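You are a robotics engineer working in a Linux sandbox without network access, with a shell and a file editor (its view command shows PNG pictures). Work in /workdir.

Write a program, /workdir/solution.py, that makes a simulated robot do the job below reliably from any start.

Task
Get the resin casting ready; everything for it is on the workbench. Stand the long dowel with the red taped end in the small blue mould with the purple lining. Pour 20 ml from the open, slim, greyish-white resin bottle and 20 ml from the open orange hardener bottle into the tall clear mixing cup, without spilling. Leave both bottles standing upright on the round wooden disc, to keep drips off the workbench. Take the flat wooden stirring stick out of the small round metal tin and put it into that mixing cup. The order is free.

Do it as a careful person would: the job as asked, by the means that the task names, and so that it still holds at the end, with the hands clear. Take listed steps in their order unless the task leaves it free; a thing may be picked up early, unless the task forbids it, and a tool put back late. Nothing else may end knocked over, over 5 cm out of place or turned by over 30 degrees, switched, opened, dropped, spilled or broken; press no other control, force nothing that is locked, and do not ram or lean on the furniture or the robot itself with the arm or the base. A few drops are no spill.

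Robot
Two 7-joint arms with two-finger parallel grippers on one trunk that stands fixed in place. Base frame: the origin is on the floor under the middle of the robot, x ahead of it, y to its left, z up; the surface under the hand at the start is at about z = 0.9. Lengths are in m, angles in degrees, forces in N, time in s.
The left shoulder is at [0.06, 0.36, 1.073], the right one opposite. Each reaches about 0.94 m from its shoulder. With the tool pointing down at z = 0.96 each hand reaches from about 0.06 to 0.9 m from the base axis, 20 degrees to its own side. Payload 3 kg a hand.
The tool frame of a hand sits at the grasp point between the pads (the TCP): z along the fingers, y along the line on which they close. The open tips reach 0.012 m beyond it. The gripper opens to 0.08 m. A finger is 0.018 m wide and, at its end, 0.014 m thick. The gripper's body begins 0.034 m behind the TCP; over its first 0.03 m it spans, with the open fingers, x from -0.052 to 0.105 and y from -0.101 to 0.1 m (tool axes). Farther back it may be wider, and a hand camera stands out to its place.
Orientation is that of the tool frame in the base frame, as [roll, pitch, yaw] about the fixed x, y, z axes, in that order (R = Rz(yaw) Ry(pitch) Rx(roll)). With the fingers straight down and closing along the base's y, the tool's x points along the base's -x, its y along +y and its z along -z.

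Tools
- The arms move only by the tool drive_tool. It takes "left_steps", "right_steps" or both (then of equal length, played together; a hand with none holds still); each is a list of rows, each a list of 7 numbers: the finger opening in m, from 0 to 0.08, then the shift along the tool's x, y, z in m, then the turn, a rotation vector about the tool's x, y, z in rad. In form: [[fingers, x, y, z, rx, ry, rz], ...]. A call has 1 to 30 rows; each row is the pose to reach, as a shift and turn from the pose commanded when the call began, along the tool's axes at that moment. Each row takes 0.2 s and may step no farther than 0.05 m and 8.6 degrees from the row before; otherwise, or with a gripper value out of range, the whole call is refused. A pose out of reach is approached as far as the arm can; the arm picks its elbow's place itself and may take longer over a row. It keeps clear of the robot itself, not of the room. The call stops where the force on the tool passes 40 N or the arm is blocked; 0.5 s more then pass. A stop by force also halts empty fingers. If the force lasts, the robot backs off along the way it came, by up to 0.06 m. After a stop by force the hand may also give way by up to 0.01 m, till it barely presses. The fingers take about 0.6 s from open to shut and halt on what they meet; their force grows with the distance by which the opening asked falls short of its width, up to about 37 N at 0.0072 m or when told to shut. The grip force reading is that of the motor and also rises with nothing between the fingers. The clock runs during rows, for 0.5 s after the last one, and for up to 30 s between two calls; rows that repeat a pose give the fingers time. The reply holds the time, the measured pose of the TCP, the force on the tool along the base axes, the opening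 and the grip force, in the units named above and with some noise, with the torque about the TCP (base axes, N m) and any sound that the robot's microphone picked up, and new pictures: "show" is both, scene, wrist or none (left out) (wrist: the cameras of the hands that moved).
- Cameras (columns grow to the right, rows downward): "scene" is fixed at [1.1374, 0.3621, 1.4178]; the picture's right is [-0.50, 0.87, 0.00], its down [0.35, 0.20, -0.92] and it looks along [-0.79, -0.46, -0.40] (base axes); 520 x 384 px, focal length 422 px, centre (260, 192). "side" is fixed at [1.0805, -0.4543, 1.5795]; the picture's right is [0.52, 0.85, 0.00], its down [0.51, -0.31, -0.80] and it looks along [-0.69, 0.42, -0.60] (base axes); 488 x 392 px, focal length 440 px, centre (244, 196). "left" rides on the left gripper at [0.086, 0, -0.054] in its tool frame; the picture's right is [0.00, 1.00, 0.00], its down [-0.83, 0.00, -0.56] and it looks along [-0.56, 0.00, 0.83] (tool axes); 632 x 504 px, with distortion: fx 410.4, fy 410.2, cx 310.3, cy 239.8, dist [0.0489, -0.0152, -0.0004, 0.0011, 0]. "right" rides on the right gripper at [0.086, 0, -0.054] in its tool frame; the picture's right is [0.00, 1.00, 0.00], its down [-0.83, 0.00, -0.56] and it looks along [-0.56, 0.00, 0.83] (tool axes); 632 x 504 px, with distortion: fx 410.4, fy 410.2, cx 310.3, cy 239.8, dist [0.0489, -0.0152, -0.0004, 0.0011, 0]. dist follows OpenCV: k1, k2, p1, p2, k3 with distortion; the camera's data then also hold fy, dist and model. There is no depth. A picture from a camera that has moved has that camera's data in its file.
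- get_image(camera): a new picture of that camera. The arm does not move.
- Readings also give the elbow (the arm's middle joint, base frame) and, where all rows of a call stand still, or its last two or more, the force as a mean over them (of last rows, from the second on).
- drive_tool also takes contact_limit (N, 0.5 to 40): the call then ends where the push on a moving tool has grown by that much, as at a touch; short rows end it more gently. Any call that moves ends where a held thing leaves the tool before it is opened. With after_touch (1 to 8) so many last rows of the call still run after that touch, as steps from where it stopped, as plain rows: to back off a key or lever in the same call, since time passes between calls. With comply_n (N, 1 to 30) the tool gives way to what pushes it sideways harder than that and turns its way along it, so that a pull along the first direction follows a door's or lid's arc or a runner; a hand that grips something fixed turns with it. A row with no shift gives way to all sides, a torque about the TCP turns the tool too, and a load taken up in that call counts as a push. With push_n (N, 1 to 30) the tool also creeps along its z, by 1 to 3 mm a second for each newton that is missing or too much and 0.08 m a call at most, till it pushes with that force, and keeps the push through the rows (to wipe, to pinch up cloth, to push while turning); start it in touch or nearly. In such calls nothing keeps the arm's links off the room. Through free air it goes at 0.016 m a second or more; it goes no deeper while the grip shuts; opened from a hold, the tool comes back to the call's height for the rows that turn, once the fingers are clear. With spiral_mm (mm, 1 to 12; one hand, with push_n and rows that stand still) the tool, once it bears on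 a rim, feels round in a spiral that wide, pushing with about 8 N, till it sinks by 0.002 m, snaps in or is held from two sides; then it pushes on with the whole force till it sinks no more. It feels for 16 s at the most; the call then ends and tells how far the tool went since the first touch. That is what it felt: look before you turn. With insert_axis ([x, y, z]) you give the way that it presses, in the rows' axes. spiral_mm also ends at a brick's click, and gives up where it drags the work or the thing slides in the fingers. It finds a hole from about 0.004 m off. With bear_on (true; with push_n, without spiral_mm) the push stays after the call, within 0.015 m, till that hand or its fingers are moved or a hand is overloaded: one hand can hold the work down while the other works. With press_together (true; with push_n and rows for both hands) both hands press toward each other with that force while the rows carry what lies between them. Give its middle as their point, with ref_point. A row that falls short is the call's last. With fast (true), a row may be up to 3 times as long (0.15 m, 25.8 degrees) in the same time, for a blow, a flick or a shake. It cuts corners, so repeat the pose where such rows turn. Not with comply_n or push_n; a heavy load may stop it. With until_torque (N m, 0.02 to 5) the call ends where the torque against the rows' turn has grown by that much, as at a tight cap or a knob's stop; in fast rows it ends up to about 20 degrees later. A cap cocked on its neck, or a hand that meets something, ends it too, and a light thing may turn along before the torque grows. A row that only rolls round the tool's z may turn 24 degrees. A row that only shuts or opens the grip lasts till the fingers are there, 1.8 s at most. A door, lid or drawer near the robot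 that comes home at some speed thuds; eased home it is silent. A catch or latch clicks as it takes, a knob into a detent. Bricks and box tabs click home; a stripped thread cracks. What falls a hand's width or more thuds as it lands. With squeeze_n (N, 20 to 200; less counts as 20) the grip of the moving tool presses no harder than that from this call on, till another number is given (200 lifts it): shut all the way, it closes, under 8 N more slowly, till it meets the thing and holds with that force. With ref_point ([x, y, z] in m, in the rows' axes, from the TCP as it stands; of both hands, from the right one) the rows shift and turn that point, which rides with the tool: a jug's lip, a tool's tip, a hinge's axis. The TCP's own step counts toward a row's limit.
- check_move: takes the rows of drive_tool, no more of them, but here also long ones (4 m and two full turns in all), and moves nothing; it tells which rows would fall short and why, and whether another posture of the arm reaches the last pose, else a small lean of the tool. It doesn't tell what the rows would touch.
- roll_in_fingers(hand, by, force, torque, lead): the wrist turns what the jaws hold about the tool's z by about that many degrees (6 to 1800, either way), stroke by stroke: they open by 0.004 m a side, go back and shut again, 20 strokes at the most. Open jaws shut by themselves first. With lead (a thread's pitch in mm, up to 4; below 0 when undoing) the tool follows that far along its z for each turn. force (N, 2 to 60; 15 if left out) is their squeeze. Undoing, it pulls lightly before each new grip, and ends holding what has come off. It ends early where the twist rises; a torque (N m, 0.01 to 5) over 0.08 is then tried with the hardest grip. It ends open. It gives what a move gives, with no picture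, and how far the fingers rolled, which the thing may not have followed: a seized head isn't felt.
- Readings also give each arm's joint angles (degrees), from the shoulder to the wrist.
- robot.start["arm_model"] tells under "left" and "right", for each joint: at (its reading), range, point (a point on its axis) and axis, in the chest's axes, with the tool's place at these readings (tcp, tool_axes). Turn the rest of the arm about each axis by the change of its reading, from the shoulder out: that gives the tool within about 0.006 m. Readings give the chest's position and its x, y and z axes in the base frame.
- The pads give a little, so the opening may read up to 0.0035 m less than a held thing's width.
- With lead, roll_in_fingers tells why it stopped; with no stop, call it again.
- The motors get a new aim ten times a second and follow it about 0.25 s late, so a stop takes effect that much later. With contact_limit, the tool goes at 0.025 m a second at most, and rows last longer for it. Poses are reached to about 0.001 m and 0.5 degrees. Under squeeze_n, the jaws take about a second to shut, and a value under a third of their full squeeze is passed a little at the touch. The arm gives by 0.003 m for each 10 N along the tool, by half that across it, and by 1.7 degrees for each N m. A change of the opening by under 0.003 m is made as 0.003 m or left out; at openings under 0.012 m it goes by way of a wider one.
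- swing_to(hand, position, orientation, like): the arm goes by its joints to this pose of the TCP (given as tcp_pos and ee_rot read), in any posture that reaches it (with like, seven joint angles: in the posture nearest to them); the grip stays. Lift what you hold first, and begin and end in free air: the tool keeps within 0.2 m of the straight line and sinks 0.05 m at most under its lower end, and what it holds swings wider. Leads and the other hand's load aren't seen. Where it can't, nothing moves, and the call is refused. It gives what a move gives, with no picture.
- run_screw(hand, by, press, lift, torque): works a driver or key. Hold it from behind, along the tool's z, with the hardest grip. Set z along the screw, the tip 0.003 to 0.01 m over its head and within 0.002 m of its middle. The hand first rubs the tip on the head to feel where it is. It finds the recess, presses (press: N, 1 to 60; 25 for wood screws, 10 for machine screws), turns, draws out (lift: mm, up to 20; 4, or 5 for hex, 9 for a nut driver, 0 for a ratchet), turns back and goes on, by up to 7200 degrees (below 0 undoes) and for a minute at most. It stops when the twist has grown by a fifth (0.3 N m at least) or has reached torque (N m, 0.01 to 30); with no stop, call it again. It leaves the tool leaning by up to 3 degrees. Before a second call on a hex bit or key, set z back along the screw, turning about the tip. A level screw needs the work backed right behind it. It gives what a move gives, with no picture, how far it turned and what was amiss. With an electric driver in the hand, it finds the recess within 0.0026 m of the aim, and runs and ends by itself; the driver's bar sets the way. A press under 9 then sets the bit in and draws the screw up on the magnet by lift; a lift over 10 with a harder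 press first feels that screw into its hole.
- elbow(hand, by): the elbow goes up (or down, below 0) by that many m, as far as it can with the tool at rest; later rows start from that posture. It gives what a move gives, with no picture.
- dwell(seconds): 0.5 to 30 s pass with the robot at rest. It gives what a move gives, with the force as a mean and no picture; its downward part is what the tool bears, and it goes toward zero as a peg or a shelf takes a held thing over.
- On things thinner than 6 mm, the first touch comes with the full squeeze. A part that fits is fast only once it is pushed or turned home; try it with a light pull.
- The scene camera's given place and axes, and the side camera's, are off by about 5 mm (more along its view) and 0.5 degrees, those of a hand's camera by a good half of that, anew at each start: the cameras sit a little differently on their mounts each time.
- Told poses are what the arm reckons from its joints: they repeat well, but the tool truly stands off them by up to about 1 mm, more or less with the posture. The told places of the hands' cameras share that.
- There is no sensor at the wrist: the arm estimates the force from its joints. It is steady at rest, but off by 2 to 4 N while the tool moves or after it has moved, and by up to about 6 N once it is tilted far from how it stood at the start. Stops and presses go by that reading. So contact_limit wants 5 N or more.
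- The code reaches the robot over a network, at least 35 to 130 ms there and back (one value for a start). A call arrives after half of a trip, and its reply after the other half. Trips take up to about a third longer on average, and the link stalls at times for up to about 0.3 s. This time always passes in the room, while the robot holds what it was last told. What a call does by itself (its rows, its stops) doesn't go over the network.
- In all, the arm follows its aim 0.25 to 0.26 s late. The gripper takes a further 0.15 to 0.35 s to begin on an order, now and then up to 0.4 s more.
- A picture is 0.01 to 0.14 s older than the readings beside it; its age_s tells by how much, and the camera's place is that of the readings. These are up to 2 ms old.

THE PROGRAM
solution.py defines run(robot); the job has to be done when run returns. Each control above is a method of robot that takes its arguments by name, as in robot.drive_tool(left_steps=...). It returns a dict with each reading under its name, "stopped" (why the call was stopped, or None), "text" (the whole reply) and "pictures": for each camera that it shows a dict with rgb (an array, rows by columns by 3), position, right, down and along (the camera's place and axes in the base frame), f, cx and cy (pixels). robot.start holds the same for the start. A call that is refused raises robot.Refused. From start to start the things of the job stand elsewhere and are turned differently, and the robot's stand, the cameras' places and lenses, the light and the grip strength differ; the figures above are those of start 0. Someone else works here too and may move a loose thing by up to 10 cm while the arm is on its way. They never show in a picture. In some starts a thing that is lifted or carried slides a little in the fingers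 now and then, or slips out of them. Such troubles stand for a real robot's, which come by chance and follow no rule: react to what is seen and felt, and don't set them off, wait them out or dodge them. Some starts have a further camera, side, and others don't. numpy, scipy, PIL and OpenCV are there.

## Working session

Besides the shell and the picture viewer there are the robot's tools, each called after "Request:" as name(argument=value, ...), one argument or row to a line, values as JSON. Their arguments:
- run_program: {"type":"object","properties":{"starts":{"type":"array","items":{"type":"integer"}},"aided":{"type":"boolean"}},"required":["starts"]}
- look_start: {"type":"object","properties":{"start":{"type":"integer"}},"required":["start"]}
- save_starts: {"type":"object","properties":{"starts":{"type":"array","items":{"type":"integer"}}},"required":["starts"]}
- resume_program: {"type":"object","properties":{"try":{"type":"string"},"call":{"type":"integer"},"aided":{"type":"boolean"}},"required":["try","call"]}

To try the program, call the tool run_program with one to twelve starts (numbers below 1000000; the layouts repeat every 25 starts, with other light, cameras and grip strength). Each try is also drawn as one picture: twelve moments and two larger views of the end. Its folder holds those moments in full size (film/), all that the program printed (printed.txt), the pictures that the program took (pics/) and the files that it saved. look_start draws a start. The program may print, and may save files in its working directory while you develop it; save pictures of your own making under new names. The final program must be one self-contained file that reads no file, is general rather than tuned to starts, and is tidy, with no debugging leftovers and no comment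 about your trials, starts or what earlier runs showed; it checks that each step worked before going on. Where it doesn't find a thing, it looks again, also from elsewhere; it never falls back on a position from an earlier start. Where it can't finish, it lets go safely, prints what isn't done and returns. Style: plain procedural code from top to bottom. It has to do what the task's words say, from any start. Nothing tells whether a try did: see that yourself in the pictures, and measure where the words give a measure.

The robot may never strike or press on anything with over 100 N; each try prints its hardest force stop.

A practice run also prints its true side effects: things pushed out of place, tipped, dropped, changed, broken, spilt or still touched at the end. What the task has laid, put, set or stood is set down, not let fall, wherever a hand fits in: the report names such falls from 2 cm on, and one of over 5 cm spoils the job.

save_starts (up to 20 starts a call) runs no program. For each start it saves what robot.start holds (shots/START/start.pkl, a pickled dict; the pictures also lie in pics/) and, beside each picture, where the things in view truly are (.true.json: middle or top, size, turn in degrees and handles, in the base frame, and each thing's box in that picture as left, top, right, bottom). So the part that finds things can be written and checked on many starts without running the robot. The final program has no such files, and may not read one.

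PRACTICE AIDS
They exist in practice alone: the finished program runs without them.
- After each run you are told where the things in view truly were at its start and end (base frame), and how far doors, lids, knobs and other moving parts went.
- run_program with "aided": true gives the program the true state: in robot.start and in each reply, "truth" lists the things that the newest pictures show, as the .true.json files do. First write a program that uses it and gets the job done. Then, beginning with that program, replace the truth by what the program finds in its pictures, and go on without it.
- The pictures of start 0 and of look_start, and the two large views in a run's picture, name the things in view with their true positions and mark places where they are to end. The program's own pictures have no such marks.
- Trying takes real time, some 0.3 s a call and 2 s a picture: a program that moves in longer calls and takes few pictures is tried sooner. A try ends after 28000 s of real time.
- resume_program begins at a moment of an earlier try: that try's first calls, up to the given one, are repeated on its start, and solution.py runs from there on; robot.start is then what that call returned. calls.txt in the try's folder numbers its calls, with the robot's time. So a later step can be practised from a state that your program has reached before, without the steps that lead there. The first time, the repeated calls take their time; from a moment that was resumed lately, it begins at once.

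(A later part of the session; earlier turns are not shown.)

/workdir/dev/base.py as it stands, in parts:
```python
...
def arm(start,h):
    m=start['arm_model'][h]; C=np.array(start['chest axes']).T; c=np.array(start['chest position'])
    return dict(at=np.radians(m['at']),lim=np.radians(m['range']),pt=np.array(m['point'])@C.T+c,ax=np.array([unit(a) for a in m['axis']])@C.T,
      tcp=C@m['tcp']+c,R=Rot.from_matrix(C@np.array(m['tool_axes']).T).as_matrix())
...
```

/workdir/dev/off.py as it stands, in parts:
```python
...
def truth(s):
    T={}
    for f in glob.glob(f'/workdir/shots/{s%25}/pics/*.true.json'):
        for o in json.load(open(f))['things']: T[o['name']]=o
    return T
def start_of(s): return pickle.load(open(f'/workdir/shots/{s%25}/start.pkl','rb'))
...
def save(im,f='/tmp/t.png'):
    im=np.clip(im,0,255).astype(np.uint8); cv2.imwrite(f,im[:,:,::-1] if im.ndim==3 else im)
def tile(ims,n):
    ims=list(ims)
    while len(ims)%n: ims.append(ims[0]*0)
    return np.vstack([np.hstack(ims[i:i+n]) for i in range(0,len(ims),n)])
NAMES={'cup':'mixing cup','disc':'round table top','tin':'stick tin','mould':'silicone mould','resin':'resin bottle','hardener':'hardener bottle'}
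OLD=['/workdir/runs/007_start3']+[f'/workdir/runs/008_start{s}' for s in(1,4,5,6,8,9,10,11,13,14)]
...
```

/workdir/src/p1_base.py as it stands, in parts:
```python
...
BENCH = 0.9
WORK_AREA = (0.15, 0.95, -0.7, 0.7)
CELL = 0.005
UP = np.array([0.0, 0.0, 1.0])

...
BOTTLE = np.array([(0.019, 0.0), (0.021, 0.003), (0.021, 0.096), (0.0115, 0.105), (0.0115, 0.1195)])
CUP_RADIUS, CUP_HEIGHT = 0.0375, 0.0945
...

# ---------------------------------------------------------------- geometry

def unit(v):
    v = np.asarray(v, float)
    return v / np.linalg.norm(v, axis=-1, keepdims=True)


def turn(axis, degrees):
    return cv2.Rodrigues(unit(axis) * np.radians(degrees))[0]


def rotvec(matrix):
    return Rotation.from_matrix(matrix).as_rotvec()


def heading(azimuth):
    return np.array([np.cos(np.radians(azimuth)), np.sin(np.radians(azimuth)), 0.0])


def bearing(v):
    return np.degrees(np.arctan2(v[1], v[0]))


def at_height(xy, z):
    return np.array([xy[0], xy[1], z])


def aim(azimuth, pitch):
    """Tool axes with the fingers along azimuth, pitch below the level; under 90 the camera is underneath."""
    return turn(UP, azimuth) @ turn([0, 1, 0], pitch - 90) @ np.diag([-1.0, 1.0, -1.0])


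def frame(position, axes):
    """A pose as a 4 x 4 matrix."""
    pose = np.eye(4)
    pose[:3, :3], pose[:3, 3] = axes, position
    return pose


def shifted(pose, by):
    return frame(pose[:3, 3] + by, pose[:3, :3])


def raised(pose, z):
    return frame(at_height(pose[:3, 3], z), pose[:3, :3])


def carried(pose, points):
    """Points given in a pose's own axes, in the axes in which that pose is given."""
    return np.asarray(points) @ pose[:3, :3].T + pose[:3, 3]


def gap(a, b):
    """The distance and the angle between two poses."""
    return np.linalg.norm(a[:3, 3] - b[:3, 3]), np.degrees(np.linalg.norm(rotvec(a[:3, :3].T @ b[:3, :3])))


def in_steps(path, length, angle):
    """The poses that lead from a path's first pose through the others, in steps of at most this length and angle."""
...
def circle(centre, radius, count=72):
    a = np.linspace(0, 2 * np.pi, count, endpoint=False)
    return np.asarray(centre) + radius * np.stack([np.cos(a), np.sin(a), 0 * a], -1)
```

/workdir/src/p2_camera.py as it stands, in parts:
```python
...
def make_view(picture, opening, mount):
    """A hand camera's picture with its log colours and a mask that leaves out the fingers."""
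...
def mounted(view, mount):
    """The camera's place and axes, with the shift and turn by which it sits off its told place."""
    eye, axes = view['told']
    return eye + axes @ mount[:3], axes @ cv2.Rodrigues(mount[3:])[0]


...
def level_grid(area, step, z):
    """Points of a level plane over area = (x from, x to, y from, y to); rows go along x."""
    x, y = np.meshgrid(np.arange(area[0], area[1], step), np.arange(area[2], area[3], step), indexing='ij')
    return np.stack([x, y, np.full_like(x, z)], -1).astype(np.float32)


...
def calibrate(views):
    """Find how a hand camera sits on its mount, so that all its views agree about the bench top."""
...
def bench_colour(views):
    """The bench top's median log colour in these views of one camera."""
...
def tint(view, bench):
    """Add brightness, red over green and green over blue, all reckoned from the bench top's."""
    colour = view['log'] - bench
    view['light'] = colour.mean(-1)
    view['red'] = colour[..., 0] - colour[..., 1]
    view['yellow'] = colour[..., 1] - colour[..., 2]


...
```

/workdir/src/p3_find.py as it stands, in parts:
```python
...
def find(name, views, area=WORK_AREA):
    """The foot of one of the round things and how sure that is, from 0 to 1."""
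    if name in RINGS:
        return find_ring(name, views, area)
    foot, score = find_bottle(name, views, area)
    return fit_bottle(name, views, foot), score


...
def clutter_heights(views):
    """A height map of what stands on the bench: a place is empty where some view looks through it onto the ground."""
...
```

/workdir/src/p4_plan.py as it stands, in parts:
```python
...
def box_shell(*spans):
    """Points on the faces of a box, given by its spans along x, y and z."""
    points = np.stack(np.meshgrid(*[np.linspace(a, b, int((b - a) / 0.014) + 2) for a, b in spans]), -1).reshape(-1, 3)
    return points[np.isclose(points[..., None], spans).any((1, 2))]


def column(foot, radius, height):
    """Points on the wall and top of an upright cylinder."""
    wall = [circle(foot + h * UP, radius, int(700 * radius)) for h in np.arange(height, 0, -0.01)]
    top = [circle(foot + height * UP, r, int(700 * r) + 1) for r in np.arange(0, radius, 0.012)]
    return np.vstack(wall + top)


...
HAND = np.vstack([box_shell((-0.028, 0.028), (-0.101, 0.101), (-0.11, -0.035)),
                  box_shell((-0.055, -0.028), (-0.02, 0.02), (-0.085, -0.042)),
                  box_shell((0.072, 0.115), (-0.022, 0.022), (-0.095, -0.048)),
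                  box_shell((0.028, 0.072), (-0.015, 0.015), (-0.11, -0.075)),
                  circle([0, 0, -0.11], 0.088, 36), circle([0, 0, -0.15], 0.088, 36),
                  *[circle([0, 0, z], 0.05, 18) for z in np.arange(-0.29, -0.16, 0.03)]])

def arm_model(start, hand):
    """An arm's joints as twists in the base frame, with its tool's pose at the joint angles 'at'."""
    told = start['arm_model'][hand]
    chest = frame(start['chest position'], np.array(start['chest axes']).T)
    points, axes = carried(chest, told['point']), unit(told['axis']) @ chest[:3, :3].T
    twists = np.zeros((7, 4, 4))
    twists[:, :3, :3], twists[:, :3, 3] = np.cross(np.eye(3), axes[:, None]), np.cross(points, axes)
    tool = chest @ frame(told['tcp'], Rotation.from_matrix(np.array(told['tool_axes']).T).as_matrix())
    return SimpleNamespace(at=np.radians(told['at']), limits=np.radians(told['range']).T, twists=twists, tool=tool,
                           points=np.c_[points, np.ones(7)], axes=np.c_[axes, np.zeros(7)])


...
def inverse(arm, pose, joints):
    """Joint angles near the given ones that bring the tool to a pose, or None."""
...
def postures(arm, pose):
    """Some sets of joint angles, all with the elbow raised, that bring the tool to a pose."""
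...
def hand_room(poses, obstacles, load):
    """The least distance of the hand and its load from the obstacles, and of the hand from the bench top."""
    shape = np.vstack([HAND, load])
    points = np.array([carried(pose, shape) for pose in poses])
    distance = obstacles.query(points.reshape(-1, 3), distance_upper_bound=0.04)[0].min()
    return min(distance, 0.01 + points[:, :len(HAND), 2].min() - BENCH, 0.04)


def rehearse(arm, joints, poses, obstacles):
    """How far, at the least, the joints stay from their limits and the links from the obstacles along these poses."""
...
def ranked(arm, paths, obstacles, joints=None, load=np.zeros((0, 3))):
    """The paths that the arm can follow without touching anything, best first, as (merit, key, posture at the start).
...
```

```bash
cd /workdir && cat > src/p5_move.py <<'E'

# ---------------------------------------------------------------- moving and looking

class Trouble(Exception):
    """A step did not work out."""


def tool_pose(job, hand):
    return frame(job.now[hand + '_tcp_pos'], Rotation.from_euler('xyz', job.now[hand + '_ee_rot'], degrees=True).as_matrix())


def joint_angles(job, hand):
    return np.radians(job.now[hand + '_joint angles'])


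def finger_gap(job, hand):
    return job.now[hand + '_gripper_width']


def play(job, hand, poses, **options):
    """Drive through poses, one for each row; tells why the arm stopped early, or None."""
    for first in range(0, len(poses), 30):
        to_tool = np.linalg.inv(tool_pose(job, hand))
        steps = [to_tool @ pose for pose in poses[first:first + 30]]
        rows = [[job.opening[hand], *step[:3, 3].tolist(), *rotvec(step[:3, :3]).tolist()] for step in steps]
        job.now = job.robot.drive_tool(**{hand + '_steps': rows}, **options)
        if job.now['stopped']:
            return job.now['stopped']
        distance, angle = gap(tool_pose(job, hand), poses[first + len(rows) - 1])
        if distance > 0.006 or angle > 2.5:
            return f'it fell short by {distance:.3f} m and {angle:.0f} degrees'
    return None


def move(job, hand, *path, pace=0.04, swing=7, **options):
    """Go through the poses of a path in straight lines; pace and swing are the most that a row shifts and turns."""
    poses = in_steps([tool_pose(job, hand), *path], pace, swing)
    stopped = play(job, hand, poses + poses[-1:], **options)
    if stopped:
        raise Trouble(f'the {hand} arm stopped: {stopped}')


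def set_fingers(job, hand, opening):
    job.opening[hand] = opening
    play(job, hand, [tool_pose(job, hand)] * 3)


def swing_to(job, hand, pose, joints):
    """Go by the joints to a pose high above the bench."""
    job.now = job.robot.swing_to(hand=hand, position=pose[:3, 3].tolist(), like=np.degrees(joints).tolist(),
                                 orientation=Rotation.from_matrix(pose[:3, :3]).as_euler('xyz', degrees=True).tolist())
    if job.now['stopped']:
        raise Trouble(f"the {hand} arm stopped: {job.now['stopped']}")


def touch_down(job, hand, depth):
    """Lower the tool until it meets something, by depth at the most, and ease off; tells whether it met something."""
    lowest = shifted(tool_pose(job, hand), -depth * UP)
    rest = job.now[hand + '_wrist_force'][2]
    for _ in range(4):
        stopped = play(job, hand, in_steps([tool_pose(job, hand), lowest], 0.0015, 5), contact_limit=6)
        push = job.now[hand + '_wrist_force'][2] - rest
        #DEV
        print('   touch', hand, stopped, round(push, 1), tool_pose(job, hand)[:3, 3].round(4))
        #END
        if not stopped or push > 3:
            break
    return bool(stopped)


def side(hand):
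    return 1 if hand == 'left' else -1


def other(hand):
    return 'right' if hand == 'left' else 'left'


def park(job, hand):
    """Bring a hand that is clear of the things to its resting place, high up at its own side."""
    pose = frame([0.38, 0.55 * side(hand), 1.33], aim(0, 90))
    if gap(tool_pose(job, hand), pose)[0] > 0.01:
        if tool_pose(job, hand)[2, 3] < HOVER - 0.01:
            move(job, hand, raised(tool_pose(job, hand), HOVER))
        swing_to(job, hand, pose, np.radians([-25, -30, 0, 115, 0, 85, -25]))


def look(job, hand):
    view = make_view(job.robot.get_image(camera=hand)['pictures'][hand], finger_gap(job, hand), job.mount[hand])
    tint(view, job.bench[hand])
    return view


def survey(job, hand):
    """Picture a hand's half of the bench from all round; the first survey also calibrates its camera."""
    park(job, other(hand))
    park(job, hand)
    job.opening[hand] = 0.08
    views = []
    for x, y, azimuth, pitch in SURVEY:
        move(job, hand, frame([x, y * side(hand), SURVEY_HEIGHT], aim(azimuth * side(hand), pitch)), pace=0.045, swing=8)
        views.append(make_view(job.robot.get_image(camera=hand)['pictures'][hand], 0.08, np.zeros(6)))
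    if hand not in job.mount:
        job.mount[hand] = calibrate(views)
    for view in views:
        view['eye'], view['axes'] = mounted(view, job.mount[hand])
    job.bench[hand] = bench_colour(views)
    for view in views:
        tint(view, job.bench[hand])
    return views


def locate(job, hand, views, name):
    """The foot of one of the round things; where a hand's survey doesn't show it, the other hand looks too."""
    foot, score = find(name, views, HALVES[hand])
    if score < SURE[name]:
        foot, score = find(name, survey(job, other(hand)) + survey(job, hand), WORK_AREA)
    #DEV
    print('   locate', name, foot.round(4), round(score, 2), dev_error(job, name, foot))
    #END
    if score < SURE[name]:
        raise Trouble(f'the {name} is not to be found')
    return foot


def clutter_points(views):
    heights = clutter_heights(views)
    floor = level_grid(WORK_AREA, CELL, BENCH)
    return np.vstack([floor[heights >= h - 1e-6] + h * UP for h in np.arange(0.01, 0.17, 0.01)])


def without(points, foot, radius):
    return points[np.linalg.norm((points - foot)[:, :2], axis=1) > radius]


def choose(job, hand, paths, obstacles, what, free_start=False, load=np.zeros((0, 3))):
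    """The key of the best path and the posture at its start."""
    others = carried(tool_pose(job, other(hand)), HAND)
    found = ranked(job.arm[hand], paths, cKDTree(np.vstack([*obstacles, TRUNK, others])),
                   None if free_start else joint_angles(job, hand), load)
    #DEV
    print('   choose', what, len(found), [(round(m, 2), k) for m, k, q in found[:2]])
    #END
    if not found:
        raise Trouble(f'there is no clear way to {what}')
    return found[0][1:]


def watch(job, hand, target):
    """Bring a free hand to where its camera sees a place from its own side, clear of the other arm."""
    paths = {}
    for azimuth in range(30, 151, 15):
        for pitch in (65, 80):
            axes = aim(-azimuth * side(hand), pitch)
            eye = at_height(target - 0.33 * heading(-azimuth * side(hand)), BENCH + 0.27)
            pose = frame(eye - axes @ CAMERA, axes)
            paths[azimuth, pitch] = [raised(pose, SURVEY_HEIGHT), pose]
    key, joints = choose(job, hand, paths, [], 'watch', free_start=True)
    job.opening[hand] = 0.08
    swing_to(job, hand, paths[key][0], joints)
    move(job, hand, paths[key][1])
E
python3 - <<'E'
s=open('/workdir/src/p1_base.py').read()
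s=s.replace('''CELL = 0.005
''','''HALVES = {'left': (0.15, 0.95, -0.1, 0.7), 'right': (0.15, 0.95, -0.7, 0.2)}
CELL = 0.005
HOVER, SURVEY_HEIGHT = 1.2, 1.28
CAMERA = np.array([0.086, 0.0, -0.054])
''')
s=s.replace('''

# ---------------------------------------------------------------- geometry''','''
# The least score at which a thing counts as found.
SURE = {'cup': 0.6, 'disc': 0.45, 'tin': 0.35, 'mould': 0.25, 'resin': 0.6, 'hardener': 0.55}

# Where the left hand takes its survey pictures, as (x, y, azimuth, pitch); the right hand mirrors it.
SURVEY = [(0.42, 0.52, 0, 110), (0.42, 0.32, 0, 110), (0.40, 0.10, 0, 110), (0.52, 0.05, 70, 90),
          (0.58, 0.05, 0, 100), (0.62, 0.25, 0, 95), (0.60, 0.45, 0, 100), (0.50, 0.45, -90, 90)]


# ---------------------------------------------------------------- geometry''')
open('/workdir/src/p1_base.py','w').write(s)
s=open('/workdir/src/p4_plan.py').read()
s=s.replace('''

def arm_model''','''TRUNK = np.vstack([column(np.array([0.0, 0.0, BENCH]), 0.09, 0.7),
                   *[column(np.array([0.06, y, BENCH]), 0.085, 0.25) for y in (-0.36, 0.36)]])


def arm_model''',1)
open('/workdir/src/p4_plan.py','w').write(s)
E
cat > src/p6_pour.py <<'E'

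# ---------------------------------------------------------------- the bottles

# The tool's pose in a bottle's axes: from behind and above, with the camera underneath, facing the bottle.
BOTTLE_GRIP = frame([-0.002, 0, 0.085], aim(0, 40))
CARRY = BENCH + 0.165


def standing(foot, azimuth):
    return frame(foot, turn(UP, azimuth))


def backed_off(pose):
    """A pose that holds a standing bottle, drawn back till the fingers are clear of it."""
    return shifted(pose, 0.025 * UP - 0.055 * unit(pose[:3, 2] * [1, 1, 0]))


def grab_paths(foot):
    paths = {}
    for azimuth in range(-60, 196, 15):
        grasp = standing(foot, azimuth) @ BOTTLE_GRIP
        paths[azimuth] = [raised(backed_off(grasp), HOVER), backed_off(grasp), grasp, shifted(grasp, (CARRY - foot[2]) * UP)]
    return paths


def pouring(cup, way, tilt):
    """A bottle's pose at some tilt, with its lip over the cup and its body just clear of the rim.

    way gives the azimuth toward which it tilts and how far it is spun about its own axis."""
    azimuth, spin = way
    sin, cos = np.sin(np.radians(tilt)), np.cos(np.radians(tilt))
    neck, length = BOTTLE[-1]
    bulge = BOTTLE[1, 0] - neck
    to_rim = min(length, (CUP_RADIUS - 0.008 + bulge * cos) / max(sin, 0.01))
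    lip = cup - 0.008 * heading(azimuth) + (CUP_HEIGHT + 0.011 + bulge * sin + to_rim * max(cos, 0)) * UP
    axes = turn(UP, azimuth) @ turn([0, 1, 0], tilt)
    return frame(lip - axes @ [neck, 0, length], axes @ turn(UP, spin))


def pour_paths(start, grip, cup):
    paths = {}
    for way in [(azimuth, spin) for azimuth in range(15, 166, 15) for spin in (-30, 0, 30)]:
        poses = [pouring(cup, way, tilt) @ grip for tilt in (0, 15, 30, 60, 98)]
        paths[way] = [start, raised(poses[0], start[2, 3]), *poses]
    return paths


def place_paths(start, grip, spots):
    paths = {}
    for index, spot in enumerate(spots):
        for azimuth in range(0, 196, 15):
            down = standing(spot, azimuth) @ grip
            paths[index, azimuth] = [start, raised(down, start[2, 3]), down, backed_off(down), raised(backed_off(down), HOVER)]
    return paths
E
cat > /tmp/p.py <<'E'
exec(open('/workdir/dev/off.py').read())
def obst(T,skip=()):
    P=[TRUNK]
    for k,o in T.items():
        if k in skip or 'size' not in o or o['foot_top_z'][1]<0.915 or k=='stirring stick': continue
        P.append(column(at_height(o['centre'],0.9),o['size'][0]/2+(0.008 if 'box' in k else 0),o['foot_top_z'][1]-0.9+(0.03 if 'box' in k else 0)))
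    return cKDTree(np.vstack(P))
def follow(arm,q,path):
    for p in in_steps(path,0.03,12): q=inverse(arm,p,q)
    return q
if __name__=='__main__':
  ALL=[truth(s) for s in range(15)]
  for s in range(15):
    T=ALL[s]; arm=arm_model(start_of(s),'right')
    foot=lambda n: at_height(T[NAMES[n]]['centre'],0.9)
    for name in('resin','hardener'):
        if NAMES[name] not in T or NAMES['disc'] not in T: print(s,name,'no truth'); continue
        t=time.time(); paths=grab_paths(foot(name)); F=ranked(arm,paths,obst(T,[NAMES[name]]))
        if not F: print(s,name,'NO GRAB'); continue
        m,k,q=F[0]; q=follow(arm,q,paths[k]); st=paths[k][-1]; out=f'{s} {name[:3]} {foot(name)[:2]} cup {foot("cup")[:2]} grab {m:.2f} {k} n{len(F)}'
        paths=pour_paths(st,BOTTLE_GRIP,foot('cup')); F=ranked(arm,paths,obst(T,[NAMES[name],'mixing cup']),q)
        if not F: print(out,'NO POUR'); continue
        m,k,q=F[0]; q=follow(arm,q,paths[k][:2]); st=paths[k][1]; out+=f' | pour {m:.2f} {k} n{len(F)}'
        paths=place_paths(st,BOTTLE_GRIP,[foot('disc')+[0,0,0.018]]); F=ranked(arm,paths,obst(T,[NAMES[name]]),q)
        if not F: print(out,'NO PLACE'); continue
        m,k,q=F[0]; print(out,f'| place {m:.2f} {k} n{len(F)}  {time.time()-t:.1f}s')
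E
python3 /tmp/p.py
```

```text
0 res [ 0.436 -0.185] cup [ 0.623 -0.085] grab 0.81 165 n32 | pour 0.94 (105, 0) n20 | place 0.63 (0, 135) n10  1.1s
0 har [ 0.629 -0.399] cup [ 0.623 -0.085] grab 0.69 30 n17 | pour 0.83 (120, 0) n22 | place 0.65 (0, 150) n10  1.1s
1 res [ 0.48 -0.1 ] cup [ 0.609 -0.012] grab 0.47 135 n30 | pour 0.52 (105, 30) n2 | place 0.66 (0, 165) n8  1.1s
1 har [ 0.802 -0.121] cup [ 0.609 -0.012] grab 0.89 45 n20 | pour 0.91 (105, 0) n16 | place 0.65 (0, 150) n9  1.1s
2 res [ 0.39 -0.2 ] cup [ 0.59  -0.132] grab 0.76 165 n28 | pour 0.91 (105, 0) n30 | place 0.66 (0, 120) n10  1.0s
2 har [ 0.811 -0.186] cup [ 0.59  -0.132] grab 0.87 60 n22 | pour 0.91 (120, 0) n26 | place 0.69 (0, 135) n11  1.0s
3 res [ 0.489 -0.223] cup [ 0.717 -0.12 ] grab 0.63 180 n25 | pour 0.92 (90, -30) n12 | place 0.63 (0, 135) n9  1.1s
3 har [ 0.603 -0.372] cup [ 0.717 -0.12 ] grab 0.88 105 n39 | pour 0.95 (105, -30) n12 | place 0.63 (0, 135) n9  1.0s
4 res [ 0.396 -0.176] cup [ 0.687 -0.055] grab 0.83 180 n33 | pour 0.91 (105, -30) n11 | place 0.63 (0, 150) n9  1.1s
4 har [ 0.782 -0.134] cup [ 0.687 -0.055] grab 0.86 75 n9 | pour 0.92 (105, -30) n11 | place 0.63 (0, 150) n9  0.9s
5 res [ 0.603 -0.283] cup [ 0.565 -0.042] grab 0.90 105 n41 | pour 0.17 (60, 30) n1 | place 0.54 (0, 150) n7  1.1s
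5 har [ 0.667 -0.029] cup [ 0.565 -0.042] grab 0.63 120 n6 | pour 0.89 (105, 0) n31 | place 0.62 (0, 150) n9  0.8s
6 res [ 0.399 -0.112] cup [ 0.636 -0.034] grab 0.84 165 n33 | pour 0.91 (120, -30) n16 | place 0.68 (0, 150) n10  1.2s
6 har [ 0.744 -0.086] cup [ 0.636 -0.034] grab 0.84 90 n9 | pour 0.92 (120, -30) n17 | place 0.68 (0, 150) n10  0.9s
7 res [ 0.491 -0.124] cup [ 0.69  -0.022] grab 0.81 120 n37 | pour 0.81 (90, -30) n7 | place 0.62 (0, 165) n7  1.1s
7 har [ 0.694 -0.228] cup [ 0.69  -0.022] grab 0.90 90 n30 | pour 0.93 (105, -30) n10 | place 0.62 (0, 165) n8  1.1s
8 res [ 0.672 -0.254] cup [ 0.615 -0.093] grab 0.23 -15 n4 | pour 0.75 (90, -30) n28 | place 0.67 (0, 135) n9  0.9s
8 har [ 0.682 -0.369] cup [ 0.615 -0.093] grab 0.91 75 n29 | pour 0.86 (75, 0) n21 | place 0.68 (0, 135) n9  1.0s
9 res [ 0.51 -0.32] cup [ 0.74  -0.106] grab 0.87 135 n44 | pour 0.94 (105, -30) n8 | place 0.59 (0, 150) n8  1.2s
9 har [ 0.498 -0.07 ] cup [ 0.74  -0.106] grab 0.89 135 n33 | pour 0.57 (90, 0) n6 | place 0.56 (0, 135) n6  1.1s
10 res [ 0.528 -0.356] cup [ 0.513 -0.078] grab 0.87 120 n46 | pour 0.86 (120, 0) n28 | place 0.59 (0, 165) n8  1.2s
10 har [ 0.667 -0.018] cup [ 0.513 -0.078] grab 0.71 105 n20 | pour 0.92 (105, 30) n17 | place 0.57 (0, 150) n7  0.9s
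11 res [ 0.5  -0.22] cup [ 0.654 -0.186] grab 0.60 105 n32 | pour 0.86 (105, -30) n23 | place 0.65 (0, 120) n10  1.1s
11 har [ 0.672 -0.039] cup [ 0.654 -0.186] grab 0.23 45 n9 | pour 0.92 (105, 0) n23 | place 0.65 (0, 120) n10  0.9s
12 res [ 0.59  -0.229] cup [ 0.635 -0.078] grab 0.88 105 n39 | pour 0.66 (105, 30) n5 | place 0.64 (0, 150) n9  0.9s
12 har [ 0.799 -0.223] cup [ 0.635 -0.078] grab 0.83 75 n11 | pour 0.89 (105, 0) n23 | place 0.64 (0, 135) n10  0.9s
13 res [ 0.465 -0.177] cup [ 0.737 -0.038] grab 0.30 195 n30 | pour 0.87 (105, -30) n6 | place 0.64 (0, 150) n10  1.3s
13 har [ 0.62  -0.269] cup [ 0.737 -0.038] grab 0.90 105 n33 | pour 0.90 (105, -30) n6 | place 0.64 (0, 150) n10  1.2s
14 res [ 0.53  -0.015] cup [ 0.663 -0.102] grab 0.57 60 n19 | pour 0.84 (135, -30) n19 | place 0.62 (0, 150) n9  0.9s
14 hardener NO GRAB
```

```bash
cd /workdir && cat > /tmp/p2.py <<'E'
exec(open('/tmp/p.py').read().split("if __name__")[0])
for s,name in((14,'hardener'),(8,'resin'),(11,'hardener'),(13,'resin'),(1,'resin')):
    T=truth(s); arm=arm_model(start_of(s),'right'); f=at_height(T[NAMES[name]]['centre'],0.9); print(s,name,f)
    for k,o in T.items():
        d=np.array(o['centre'])-f
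        if 0<np.linalg.norm(d[:2])<0.24 and 'size' in o: print('    ',k,round(np.linalg.norm(d[:2]),3),round(bearing(d)),o['size'],o['foot_top_z'])
    O=obst(T,[NAMES[name]]); out=[]
    for az,path in grab_paths(f).items():
        poses=in_steps(path,0.03,12); r=hand_room(poses,O,np.zeros((0,3)))
        R=[rehearse(arm,q,poses,O) for q in postures(arm,path[0])] or [(0,0)]
        out.append(f'{az}:{r*1000:.0f}/{max(R)[0]:.0f}')
    print(' '.join(out))
E
python3 /tmp/p2.py
```

```text
14 hardener [0.682 0.037 0.9  ]
     resin bottle 0.161 -161 [0.042, 0.042, 0.12] [0.9, 1.019]
     mixing cup 0.14 -98 [0.074, 0.073, 0.095] [0.9, 0.995]
     stirring stick 0.224 120 [0.114, 0.01, 0.002] [0.904, 1.005]
     stick tin 0.22 124 [0.054, 0.054, 0.068] [0.9, 0.968]
     putty plug 0.14 51 [0.035, 0.034, 0.026] [0.994, 1.02]
     measuring cup 0.11 166 [0.042, 0.042, 0.032] [0.9, 0.932]
     vase 0.14 51 [0.1, 0.098, 0.119] [0.9, 1.019]
     putty scrap 0.236 -101 [0.02, 0.007, 0.002] [0.9, 0.902]
-60:1/0 -45:2/26 -30:0/29 -15:3/35 0:2/39 15:1/24 30:1/22 45:5/47 60:1/61 75:1/66 90:2/58 105:1/45 120:8/0 135:2/0 150:2/0 165:2/0 180:1/0 195:1/0
8 resin [ 0.672 -0.254  0.9  ]
     mixing cup 0.171 109 [0.074, 0.073, 0.095] [0.9, 0.995]
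     round table top 0.223 -151 [0.22, 0.22, 0.018] [0.9, 0.918]
     hardener bottle 0.115 -85 [0.042, 0.042, 0.12] [0.9, 1.019]
     bottle cap 0.14 -56 [0.027, 0.027, 0.016] [0.9, 0.916]
-60:0/2 -45:3/29 -30:13/38 -15:9/20 0:10/11 15:2/22 30:2/37 45:2/40 60:1/46 75:1/56 90:1/65 105:1/50 120:0/27 135:1/0 150:1/0 165:2/0 180:4/0 195:17/0
11 hardener [ 0.672 -0.039  0.9  ]
     mixing cup 0.148 -97 [0.074, 0.073, 0.095] [0.9, 0.995]
     stick tin 0.237 118 [0.054, 0.054, 0.068] [0.9, 0.968]
     measuring cup 0.111 152 [0.042, 0.042, 0.032] [0.9, 0.932]
     putty plug 0.166 54 [0.035, 0.034, 0.026] [0.994, 1.02]
     putty scrap 0.208 -100 [0.02, 0.007, 0.002] [0.9, 0.902]
-60:17/3 -45:4/24 -30:4/28 -15:4/38 0:12/31 15:3/17 30:1/31 45:8/46 60:1/52 75:1/59 90:1/67 105:1/53 120:8/30 135:2/0 150:3/0 165:13/0 180:16/0 195:2/0
13 resin [ 0.465 -0.177  0.9  ]
     round table top 0.222 -111 [0.22, 0.22, 0.018] [0.9, 0.918]
     hardener bottle 0.18 -31 [0.042, 0.042, 0.12] [0.9, 1.019]
     putty scrap 0.172 -6 [0.02, 0.007, 0.002] [0.9, 0.902]
-60:38/30 -45:38/22 -30:38/14 -15:38/9 0:38/7 15:38/4 30:24/4 45:11/6 60:10/10 75:10/17 90:10/25 105:10/32 120:7/40 135:2/48 150:1/54 165:3/55 180:8/46 195:11/39
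1 resin [ 0.48 -0.1   0.9 ]
     mixing cup 0.156 34 [0.074, 0.073, 0.095] [0.9, 0.995]
     round table top 0.187 -111 [0.22, 0.22, 0.018] [0.9, 0.918]
     putty scrap 0.211 -12 [0.02, 0.007, 0.002] [0.9, 0.902]
-60:23/31 -45:38/31 -30:38/26 -15:38/18 0:38/17 15:22/15 30:10/13 45:10/15 60:10/16 75:10/21 90:10/29 105:10/37 120:17/45 135:17/55 150:4/59 165:4/46 180:8/31 195:1/0
```

```bash
cd /workdir && cat > /tmp/p3.py <<'E'
exec(open('/tmp/p.py').read().split("if __name__")[0])
ALL=[truth(s) for s in range(15)]
for pitch,h in((50,0.087),(58,0.089)):
  BOTTLE_GRIP=frame([-0.002,0,h],aim(0,pitch)); print('pitch',pitch)
  for s in range(15):
    T=ALL[s]; arm=arm_model(start_of(s),'right'); out=f'{s}'
    foot=lambda n: at_height(T[NAMES[n]]['centre'],0.9)
    for name in('resin','hardener'):
        paths=grab_paths(foot(name)); F=ranked(arm,paths,obst(T,[NAMES[name]]))
        if not F: out+=' NO GRAB'; continue
        m,k,q=F[0]; q=follow(arm,q,paths[k]); st=paths[k][-1]; out+=f'  || grab {m:.2f} {k} n{len(F)}'
        paths=pour_paths(st,BOTTLE_GRIP,foot('cup')); F=ranked(arm,paths,obst(T,[NAMES[name],'mixing cup']),q)
        if not F: out+=' NO POUR'; continue
        m,k,q=F[0]; q=follow(arm,q,paths[k][:2]); st=paths[k][1]; out+=f' pour {m:.2f} {k} n{len(F)}'
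        paths=place_paths(st,BOTTLE_GRIP,[foot('disc')+[0,0,0.018]]); F=ranked(arm,paths,obst(T,[NAMES[name]]),q)
        if not F: out+=' NO PLACE'; continue
        m,k,q=F[0]; out+=f' place {m:.2f} {k[1]} n{len(F)}'
    print(out)
E
python3 /tmp/p3.py
```

```text
pitch 50
0  || grab 0.86 165 n40 pour 0.94 (105, 0) n19 place 0.74 135 n9  || grab 0.74 45 n49 pour 0.88 (120, 0) n19 place 0.78 150 n10
1  || grab 0.75 120 n53 pour 0.90 (105, -30) n10 place 0.82 165 n9  || grab 0.90 45 n23 pour 0.89 (105, 0) n14 place 0.82 165 n9
2  || grab 0.79 165 n33 pour 0.91 (105, 0) n23 place 0.87 135 n12  || grab 0.90 45 n26 pour 0.92 (105, 0) n31 place 0.84 120 n10
3  || grab 0.69 180 n40 pour 0.93 (105, -30) n10 place 0.75 150 n9  || grab 0.92 105 n46 pour 0.95 (105, -30) n10 place 0.75 150 n9
4  || grab 0.84 180 n36 pour 0.91 (105, -30) n9 place 0.77 165 n9  || grab 0.87 75 n12 pour 0.90 (105, -30) n9 place 0.75 150 n9
5  || grab 0.92 105 n53 pour 0.85 (120, -30) n11 place 0.75 180 n8  || grab 0.64 120 n6 pour 0.89 (105, 0) n24 place 0.72 150 n8
6  || grab 0.84 165 n34 pour 0.90 (90, -30) n10 place 0.84 150 n10  || grab 0.86 90 n14 pour 0.91 (105, -30) n15 place 0.84 150 n10
7  || grab 0.83 120 n50 pour 0.83 (90, -30) n5 place 0.74 180 n7  || grab 0.93 90 n41 pour 0.91 (120, -30) n8 place 0.73 165 n8
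8  || grab 0.43 -15 n14 pour 0.83 (105, -30) n16 place 0.83 135 n9  || grab 0.94 75 n27 pour 0.91 (90, 0) n23 place 0.86 135 n11
9  || grab 0.91 150 n52 pour 0.89 (105, -30) n7 place 0.67 150 n7  || grab 0.91 135 n50 pour 0.65 (75, -30) n5 place 0.70 165 n7
10  || grab 0.91 135 n57 pour 0.87 (120, 0) n16 place 0.66 150 n8  || grab 0.72 105 n31 pour 0.91 (105, 30) n18 place 0.67 150 n6
11  || grab 0.67 90 n46 pour 0.86 (135, -30) n16 place 0.81 135 n10  || grab 0.47 45 n26 pour 0.83 (90, 0) n13 place 0.81 135 n10
12  || grab 0.92 120 n50 pour 0.92 (105, 0) n19 place 0.78 150 n10  || grab 0.84 75 n13 pour 0.87 (105, 0) n19 place 0.77 150 n9
13  || grab 0.61 180 n37 pour 0.86 (105, -30) n5 place 0.77 150 n9  || grab 0.93 105 n36 pour 0.67 (105, -30) n4 place 0.76 150 n9
14  || grab 0.69 15 n36 pour 0.47 (90, -30) n6 place 0.75 180 n8  || grab 0.29 -15 n3 pour 0.84 (105, 0) n13 place 0.71 150 n8
pitch 58
0  || grab 0.84 180 n44 pour 0.91 (120, -30) n20 place 0.70 135 n9  || grab 0.84 90 n54 pour 0.91 (105, 0) n15 place 0.75 165 n9
1  || grab 0.77 105 n56 pour 0.90 (120, 0) n14 place 0.76 150 n10  || grab 0.89 15 n27 pour 0.87 (90, -30) n14 place 0.78 165 n10
2  || grab 0.76 165 n34 pour 0.90 (105, 0) n23 place 0.84 135 n11  || grab 0.88 45 n30 pour 0.91 (105, 0) n33 place 0.84 135 n10
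3  || grab 0.75 165 n49 pour 0.93 (105, -30) n9 place 0.72 150 n9  || grab 0.92 105 n52 pour 0.79 (90, -30) n6 place 0.73 165 n9
4  || grab 0.80 180 n40 pour 0.87 (105, -30) n9 place 0.71 150 n9  || grab 0.83 75 n21 pour 0.87 (105, -30) n9 place 0.71 150 n8
5  || grab 0.91 120 n57 pour 0.92 (135, 0) n14 place 0.68 150 n8  || grab 0.64 120 n20 pour 0.88 (105, 0) n24 place 0.68 150 n8
6  || grab 0.83 180 n42 pour 0.89 (90, -30) n7 place 0.81 150 n10  || grab 0.82 90 n23 pour 0.89 (105, -30) n14 place 0.81 150 n11
7  || grab 0.86 180 n62 pour 0.89 (120, -30) n7 place 0.68 165 n8  || grab 0.93 75 n47 pour 0.57 (120, 0) n4 place 0.70 195 n7
8  || grab 0.63 -30 n20 pour 0.87 (120, -30) n16 place 0.83 135 n10  || grab 0.94 75 n27 pour 0.93 (105, 0) n18 place 0.83 135 n11
9  || grab 0.88 150 n59 pour 0.79 (90, -30) n6 place 0.63 165 n7  || grab 0.92 150 n58 pour 0.89 (105, -30) n6 place 0.62 165 n7
10  || grab 0.89 150 n65 pour 0.89 (135, 30) n15 place 0.61 150 n8  || grab 0.75 105 n32 pour 0.90 (120, 30) n18 place 0.61 150 n7
11  || grab 0.72 90 n57 pour 0.87 (135, -30) n8 place 0.77 135 n10  || grab 0.72 -15 n31 pour 0.91 (90, 0) n19 place 0.79 150 n11
12  || grab 0.92 120 n57 pour 0.92 (105, -30) n12 place 0.75 165 n9  || grab 0.85 60 n16 pour 0.88 (90, -30) n13 place 0.76 180 n10
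13  || grab 0.78 180 n45 pour 0.79 (120, -30) n4 place 0.73 150 n9  || grab 0.93 105 n48 pour 0.48 (105, -30) n3 place 0.74 165 n9
14  || grab 0.76 -15 n43 pour 0.86 (135, -30) n8 place 0.69 165 n9  || grab 0.42 -15 n5 pour 0.72 (105, 0) n10 place 0.68 150 n7
```

```bash
cd /workdir && python3 - <<'E'
s=open('src/p6_pour.py').read()
s=s.replace("frame([-0.002, 0, 0.085], aim(0, 40))","frame([-0.001, 0, 0.089], aim(0, 55))").replace("CUP_HEIGHT + 0.011 +","CUP_HEIGHT + 0.021 +")
s=s.replace("for azimuth in range(15, 166, 15) for spin in (-30, 0, 30)","for azimuth in range(30, 161, 10) for spin in (-35, -20, 0, 25)")
open('src/p6_pour.py','w').write(s)
E
cat > src/p7_rods.py <<'E'

# ---------------------------------------------------------------- the stick and the dowel

def leaning(foot, azimuth, lean):
    """A rod's pose: its z runs up the rod, which leans toward azimuth, and its x points out of its upper side."""
    return frame(foot, turn(UP, azimuth) @ turn([0, 1, 0], lean) @ turn(UP, 180))


def along(pose, distance):
    return shifted(pose, distance * pose[:3, 2])


def fingers(opening):
    """Points on the fingers, in the tool's axes."""
    return np.array([(x, sign * (opening / 2 + y), z) for x in (-0.009, 0.009) for sign in (-1, 1)
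                     for z in np.linspace(-0.03, 0.012, 6) for y in (0, 0.017 - 0.25 * z)])


def stick_grip(flip):
    """The tool's pose in the stick's axes: over its upper end, with the pads on its flat faces."""
    return frame([0, 0, STICK_LENGTH - 0.007], turn(UP, 90 + flip) @ aim(0, 90))


def stick_grab_paths(stick):
    paths = {}
    for flip in (0, 180):
        grasp = stick @ stick_grip(flip)
        out = along(grasp, -0.085)
        paths[flip] = [raised(out, HOVER), out, grasp, out, raised(out, HOVER)]
    return paths


def stick_place_paths(grip, cup):
    paths = {}
    for key in [(azimuth, lean, spin) for azimuth in range(0, 360, 30) for lean in (15, 22) for spin in range(0, 360, 45)]:
        azimuth, lean, spin = key
        stick = leaning(cup - 0.014 * heading(azimuth) + 0.004 * UP, azimuth, lean) @ frame([0, 0, 0], turn(UP, spin))
        out = along(stick, 0.075) @ grip
        paths[key] = [raised(out, HOVER), out, along(stick, 0.012) @ grip, stick @ grip]
    return paths


def dowel_grip(spot, tilt, flip):
    """The tool's pose in the axes of the lying dowel, with the finger tips just above the bench top."""
    axes = turn([0, 1, 0], tilt - 90) @ turn(UP, flip)
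    tips = 0.009 * abs(np.sin(np.radians(tilt))) + 0.001 - DOWEL_RADIUS
    return frame(np.array([tips, 0, spot]) - 0.012 * axes[:, 2], axes)


def dowel_grab_paths(dowel):
    paths = {}
    for key in [(spot, tilt, flip) for spot in np.arange(0.095, 0.231, 0.015) for tilt in (-15, 0, 15, 28) for flip in (0, 180)]:
        grasp = dowel @ dowel_grip(*key)
        paths[key] = [raised(grasp, HOVER), shifted(grasp, 0.05 * UP), grasp]
    return paths


def dowel_poses(mould, azimuth):
    """The dowel's poses over the mould, in it, and leaning on its rim."""
    inside = leaning(mould - 0.006 * heading(azimuth) + 0.018 * UP, azimuth, 16)
    return along(inside, 0.055), inside, leaning(mould - 0.011 * heading(azimuth) + 0.018 * UP, azimuth, 30)


def dowel_place_paths(grip, mould):
    paths = {}
    for azimuth in range(-180, 180, 15):
        over, inside, leant = (pose @ grip for pose in dowel_poses(mould, azimuth))
        away = along(leant, -0.06)
        paths[azimuth] = [shifted(over, 0.13 * UP), over, inside, leant, away, shifted(away, 0.15 * UP)]
    return paths
E
cat > /tmp/p4.py <<'E'
exec(open('/tmp/p.py').read().split("if __name__")[0])
def obst(T,skip=(),m=None):
    P=[TRUNK]
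    for k,o in T.items():
        if k in skip or 'size' not in o or o['foot_top_z'][1]<0.915 or k=='stirring stick' or 'box' in k or 'bottle' in k: continue
        P.append(column(at_height(o['centre'],0.9),o['size'][0]/2,o['foot_top_z'][1]-0.9))
    c=np.array(T['stick tin']['centre'])+[-0.137,0.159,0]
    P.append(carried(frame(at_height(c,0.9),turn(UP,60)),box_shell((-0.048,0.048),(-0.027,0.027),(0,0.155))))
    return cKDTree(np.vstack(P))
for s in range(15):
    T=truth(s); arm=arm_model(start_of(s),'left'); out=f'{s}'; t=time.time()
    foot=lambda n: at_height(T[NAMES[n]]['centre'],0.9)
    o=T['stirring stick']; st=along(leaning(o['centre'],o['yaw'],90-o['tilt']),-0.057)
    F=ranked(arm,stick_grab_paths(st),obst(T)); out+=f' stick {F[0][0]:.2f} {F[0][1]} n{len(F)}'
    F=ranked(arm,stick_place_paths(stick_grip(F[0][1]),foot('cup')),obst(T),load=fingers(0.012)); out+=f' put {F[0][0]:.2f} {F[0][1]} n{len(F)} {time.time()-t:.1f}s' if F else ' NO PUT'
    o=T['taped dowel']; tip=np.array(o['centre'])+0.12*heading(o['yaw']); tip[2]=0.9035; d=leaning(tip,o['yaw']+180,90); t=time.time()
    F=ranked(arm,dowel_grab_paths(d),obst(T),load=fingers(0.02))
    for m,k,q in F[:3]:
        G=ranked(arm,dowel_place_paths(dowel_grip(*k),foot('mould')),obst(T))
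        out+=f' | {m:.2f} {np.round(k,3).tolist()} '+(f'{G[0][0]:.2f} {G[0][1]} n{len(G)}' if G else 'NO')
    print(out,len(F),f'{time.time()-t:.1f}s')
E
python3 /tmp/p4.py; python3 /tmp/p3.py 2>&1 | head -0
```

```text
0 stick 0.81 0 n6 NO PUT 0 1.1s
1 stick 0.88 0 n4 NO PUT | 0.14 [0.155, 0.0, 180.0] 0.79 -150 n46 | 0.13 [0.155, 0.0, 0.0] 0.87 -150 n74 | 0.13 [0.155, 0.0, 0.0] 0.87 -150 n74 3 3.5s
2 stick 0.76 0 n6 NO PUT | 0.53 [0.215, -15.0, 0.0] 0.87 -165 n72 | 0.51 [0.23, 0.0, 0.0] 0.87 75 n69 | 0.51 [0.23, 0.0, 180.0] 0.85 -150 n46 61 3.4s
3 stick 0.75 0 n6 NO PUT 0 0.6s
4 stick 0.81 0 n6 NO PUT | 0.84 [0.215, -15.0, 0.0] 0.85 -165 n73 | 0.81 [0.23, -15.0, 0.0] 0.84 90 n75 | 0.76 [0.23, 0.0, 0.0] 0.83 -150 n68 44 2.9s
5 stick 0.81 0 n6 NO PUT 0 1.3s
6 stick 0.88 0 n4 NO PUT | 0.14 [0.155, 0.0, 180.0] 0.79 -150 n46 | 0.13 [0.155, 0.0, 0.0] 0.87 -150 n74 | 0.13 [0.155, 0.0, 0.0] 0.87 -150 n74 3 3.6s
7 stick 0.81 0 n6 NO PUT 0 0.9s
8 stick 0.88 0 n5 NO PUT | 0.17 [0.23, 15.0, 0.0] 0.86 75 n63 | 0.14 [0.155, 0.0, 180.0] 0.80 -150 n45 | 0.14 [0.155, 0.0, 0.0] 0.88 -150 n76 7 3.1s
9 stick 0.76 0 n6 NO PUT 0 0.6s
10 stick 0.81 0 n6 NO PUT 0 1.0s
11 stick 0.76 0 n6 NO PUT | 0.14 [0.125, 0.0, 180.0] 0.74 -165 n34 | 0.13 [0.14, 0.0, 0.0] 0.89 -165 n63 2 2.7s
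12 stick 0.75 0 n6 NO PUT | 0.13 [0.155, 0.0, 0.0] 0.89 -165 n66 1 1.8s
13 stick 0.81 0 n6 NO PUT | 0.29 [0.2, 28.0, 0.0] 0.83 75 n33 | 0.27 [0.185, 28.0, 0.0] 0.83 75 n35 | 0.26 [0.185, 28.0, 180.0] 0.40 -150 n17 23 4.4s
14 stick 0.81 0 n6 NO PUT | 0.83 [0.23, -15.0, 180.0] 0.84 -165 n61 | 0.70 [0.23, -15.0, 180.0] 0.84 -165 n61 | 0.67 [0.23, -15.0, 0.0] 0.84 90 n74 17 3.2s
```

```bash
cd /workdir && cat > /tmp/p5.py <<'E'
exec(open('/workdir/dev/off.py').read())
ims=[]
for s in range(15):
    T=truth(s); im=np.full((330,310,3),255,np.uint8); k=600
    px=lambda p:(int((p[1]-0.0)*k*0.85),int((p[0]-0.15)*k*0.85))
    t=np.array(T['stick tin']['centre']); 
    cv2.circle(im,px(t),int(0.027*k*.85),(0,0,0),1); m=T['silicone mould']['centre']; cv2.circle(im,px(m),int(0.024*k*.85),(0,0,255),1)
    b=carried(frame(t+[-0.137,0.159,0],turn(UP,60)),[(-.044,-.023,0),(.044,-.023,0),(.044,.023,0),(-.044,.023,0)]); cv2.polylines(im,[np.array([px(p) for p in b])],True,(0,100,0),1)
    o=T['taped dowel']; c=np.array(o['centre']); u=heading(o['yaw']); cv2.line(im,px(c-0.12*u),px(c+0.12*u),(150,100,0),2); cv2.line(im,px(c+0.07*u),px(c+0.12*u),(255,0,0),3)
    for n,o in T.items():
        if 'plywood' in n: print(o)
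    b=carried(frame(t+[-0.145,-0.079,0],turn(UP,0)),[(-.055,-.075,0),(.055,-.075,0),(.055,.075,0),(-.055,.075,0)]); cv2.polylines(im,[np.array([px(p) for p in b])],True,(200,200,0),1)
    cv2.putText(im,str(s),(5,15),0,0.5,(0,0,0)); im[-1]=0; im[:,-1]=0
    ims.append(im[:300])
save(tile(ims,4))
E
python3 /tmp/p5.py
```

```text
{'name': 'plywood offcut', 'centre': [0.465, 0.191, 0.906], 'size': [0.175, 0.13, 0.012], 'yaw': 94.0, 'tilt': 0, 'foot_top_z': [0.9, 0.912]}
{'name': 'plywood offcut', 'centre': [0.415, 0.091, 0.906], 'size': [0.175, 0.13, 0.012], 'yaw': 94.0, 'tilt': 0, 'foot_top_z': [0.9, 0.912], 'box': [175, -28, 362, 73]}
{'name': 'plywood offcut', 'centre': [0.415, 0.141, 0.906], 'size': [0.175, 0.13, 0.012], 'yaw': 94.0, 'tilt': 0, 'foot_top_z': [0.9, 0.912], 'box': [54, -30, 284, 39]}
{'name': 'plywood offcut', 'centre': [0.414, 0.141, 0.906], 'size': [0.175, 0.13, 0.012], 'yaw': 94.0, 'tilt': 0, 'foot_top_z': [0.9, 0.912], 'box': [211, -28, 403, 47]}
{'name': 'plywood offcut', 'centre': [0.464, 0.191, 0.906], 'size': [0.175, 0.13, 0.012], 'yaw': 94.0, 'tilt': 0, 'foot_top_z': [0.9, 0.912], 'box': [185, -28, 370, 86]}
{'name': 'plywood offcut', 'centre': [0.414, 0.141, 0.906], 'size': [0.175, 0.13, 0.012], 'yaw': 94.0, 'tilt': 0, 'foot_top_z': [0.9, 0.912]}
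{'name': 'plywood offcut', 'centre': [0.464, 0.141, 0.906], 'size': [0.175, 0.13, 0.012], 'yaw': 94.0, 'tilt': 0, 'foot_top_z': [0.9, 0.912], 'box': [241, -29, 437, 133]}
{'name': 'plywood offcut', 'centre': [0.414, 0.091, 0.906], 'size': [0.175, 0.13, 0.012], 'yaw': 94.0, 'tilt': 0, 'foot_top_z': [0.9, 0.912], 'box': [167, -29, 385, 92]}
{'name': 'plywood offcut', 'centre': [0.414, 0.091, 0.906], 'size': [0.175, 0.13, 0.012], 'yaw': 94.0, 'tilt': 0, 'foot_top_z': [0.9, 0.912], 'box': [126, -29, 337, 94]}
{'name': 'plywood offcut', 'centre': [0.415, 0.091, 0.906], 'size': [0.175, 0.13, 0.012], 'yaw': 94.0, 'tilt': 0, 'foot_top_z': [0.9, 0.912], 'box': [206, -28, 392, -1]}
{'name': 'plywood offcut', 'centre': [0.415, 0.141, 0.906], 'size': [0.175, 0.13, 0.012], 'yaw': 94.0, 'tilt': 0, 'foot_top_z': [0.9, 0.912], 'box': [0, -31, 20, -29]}
```

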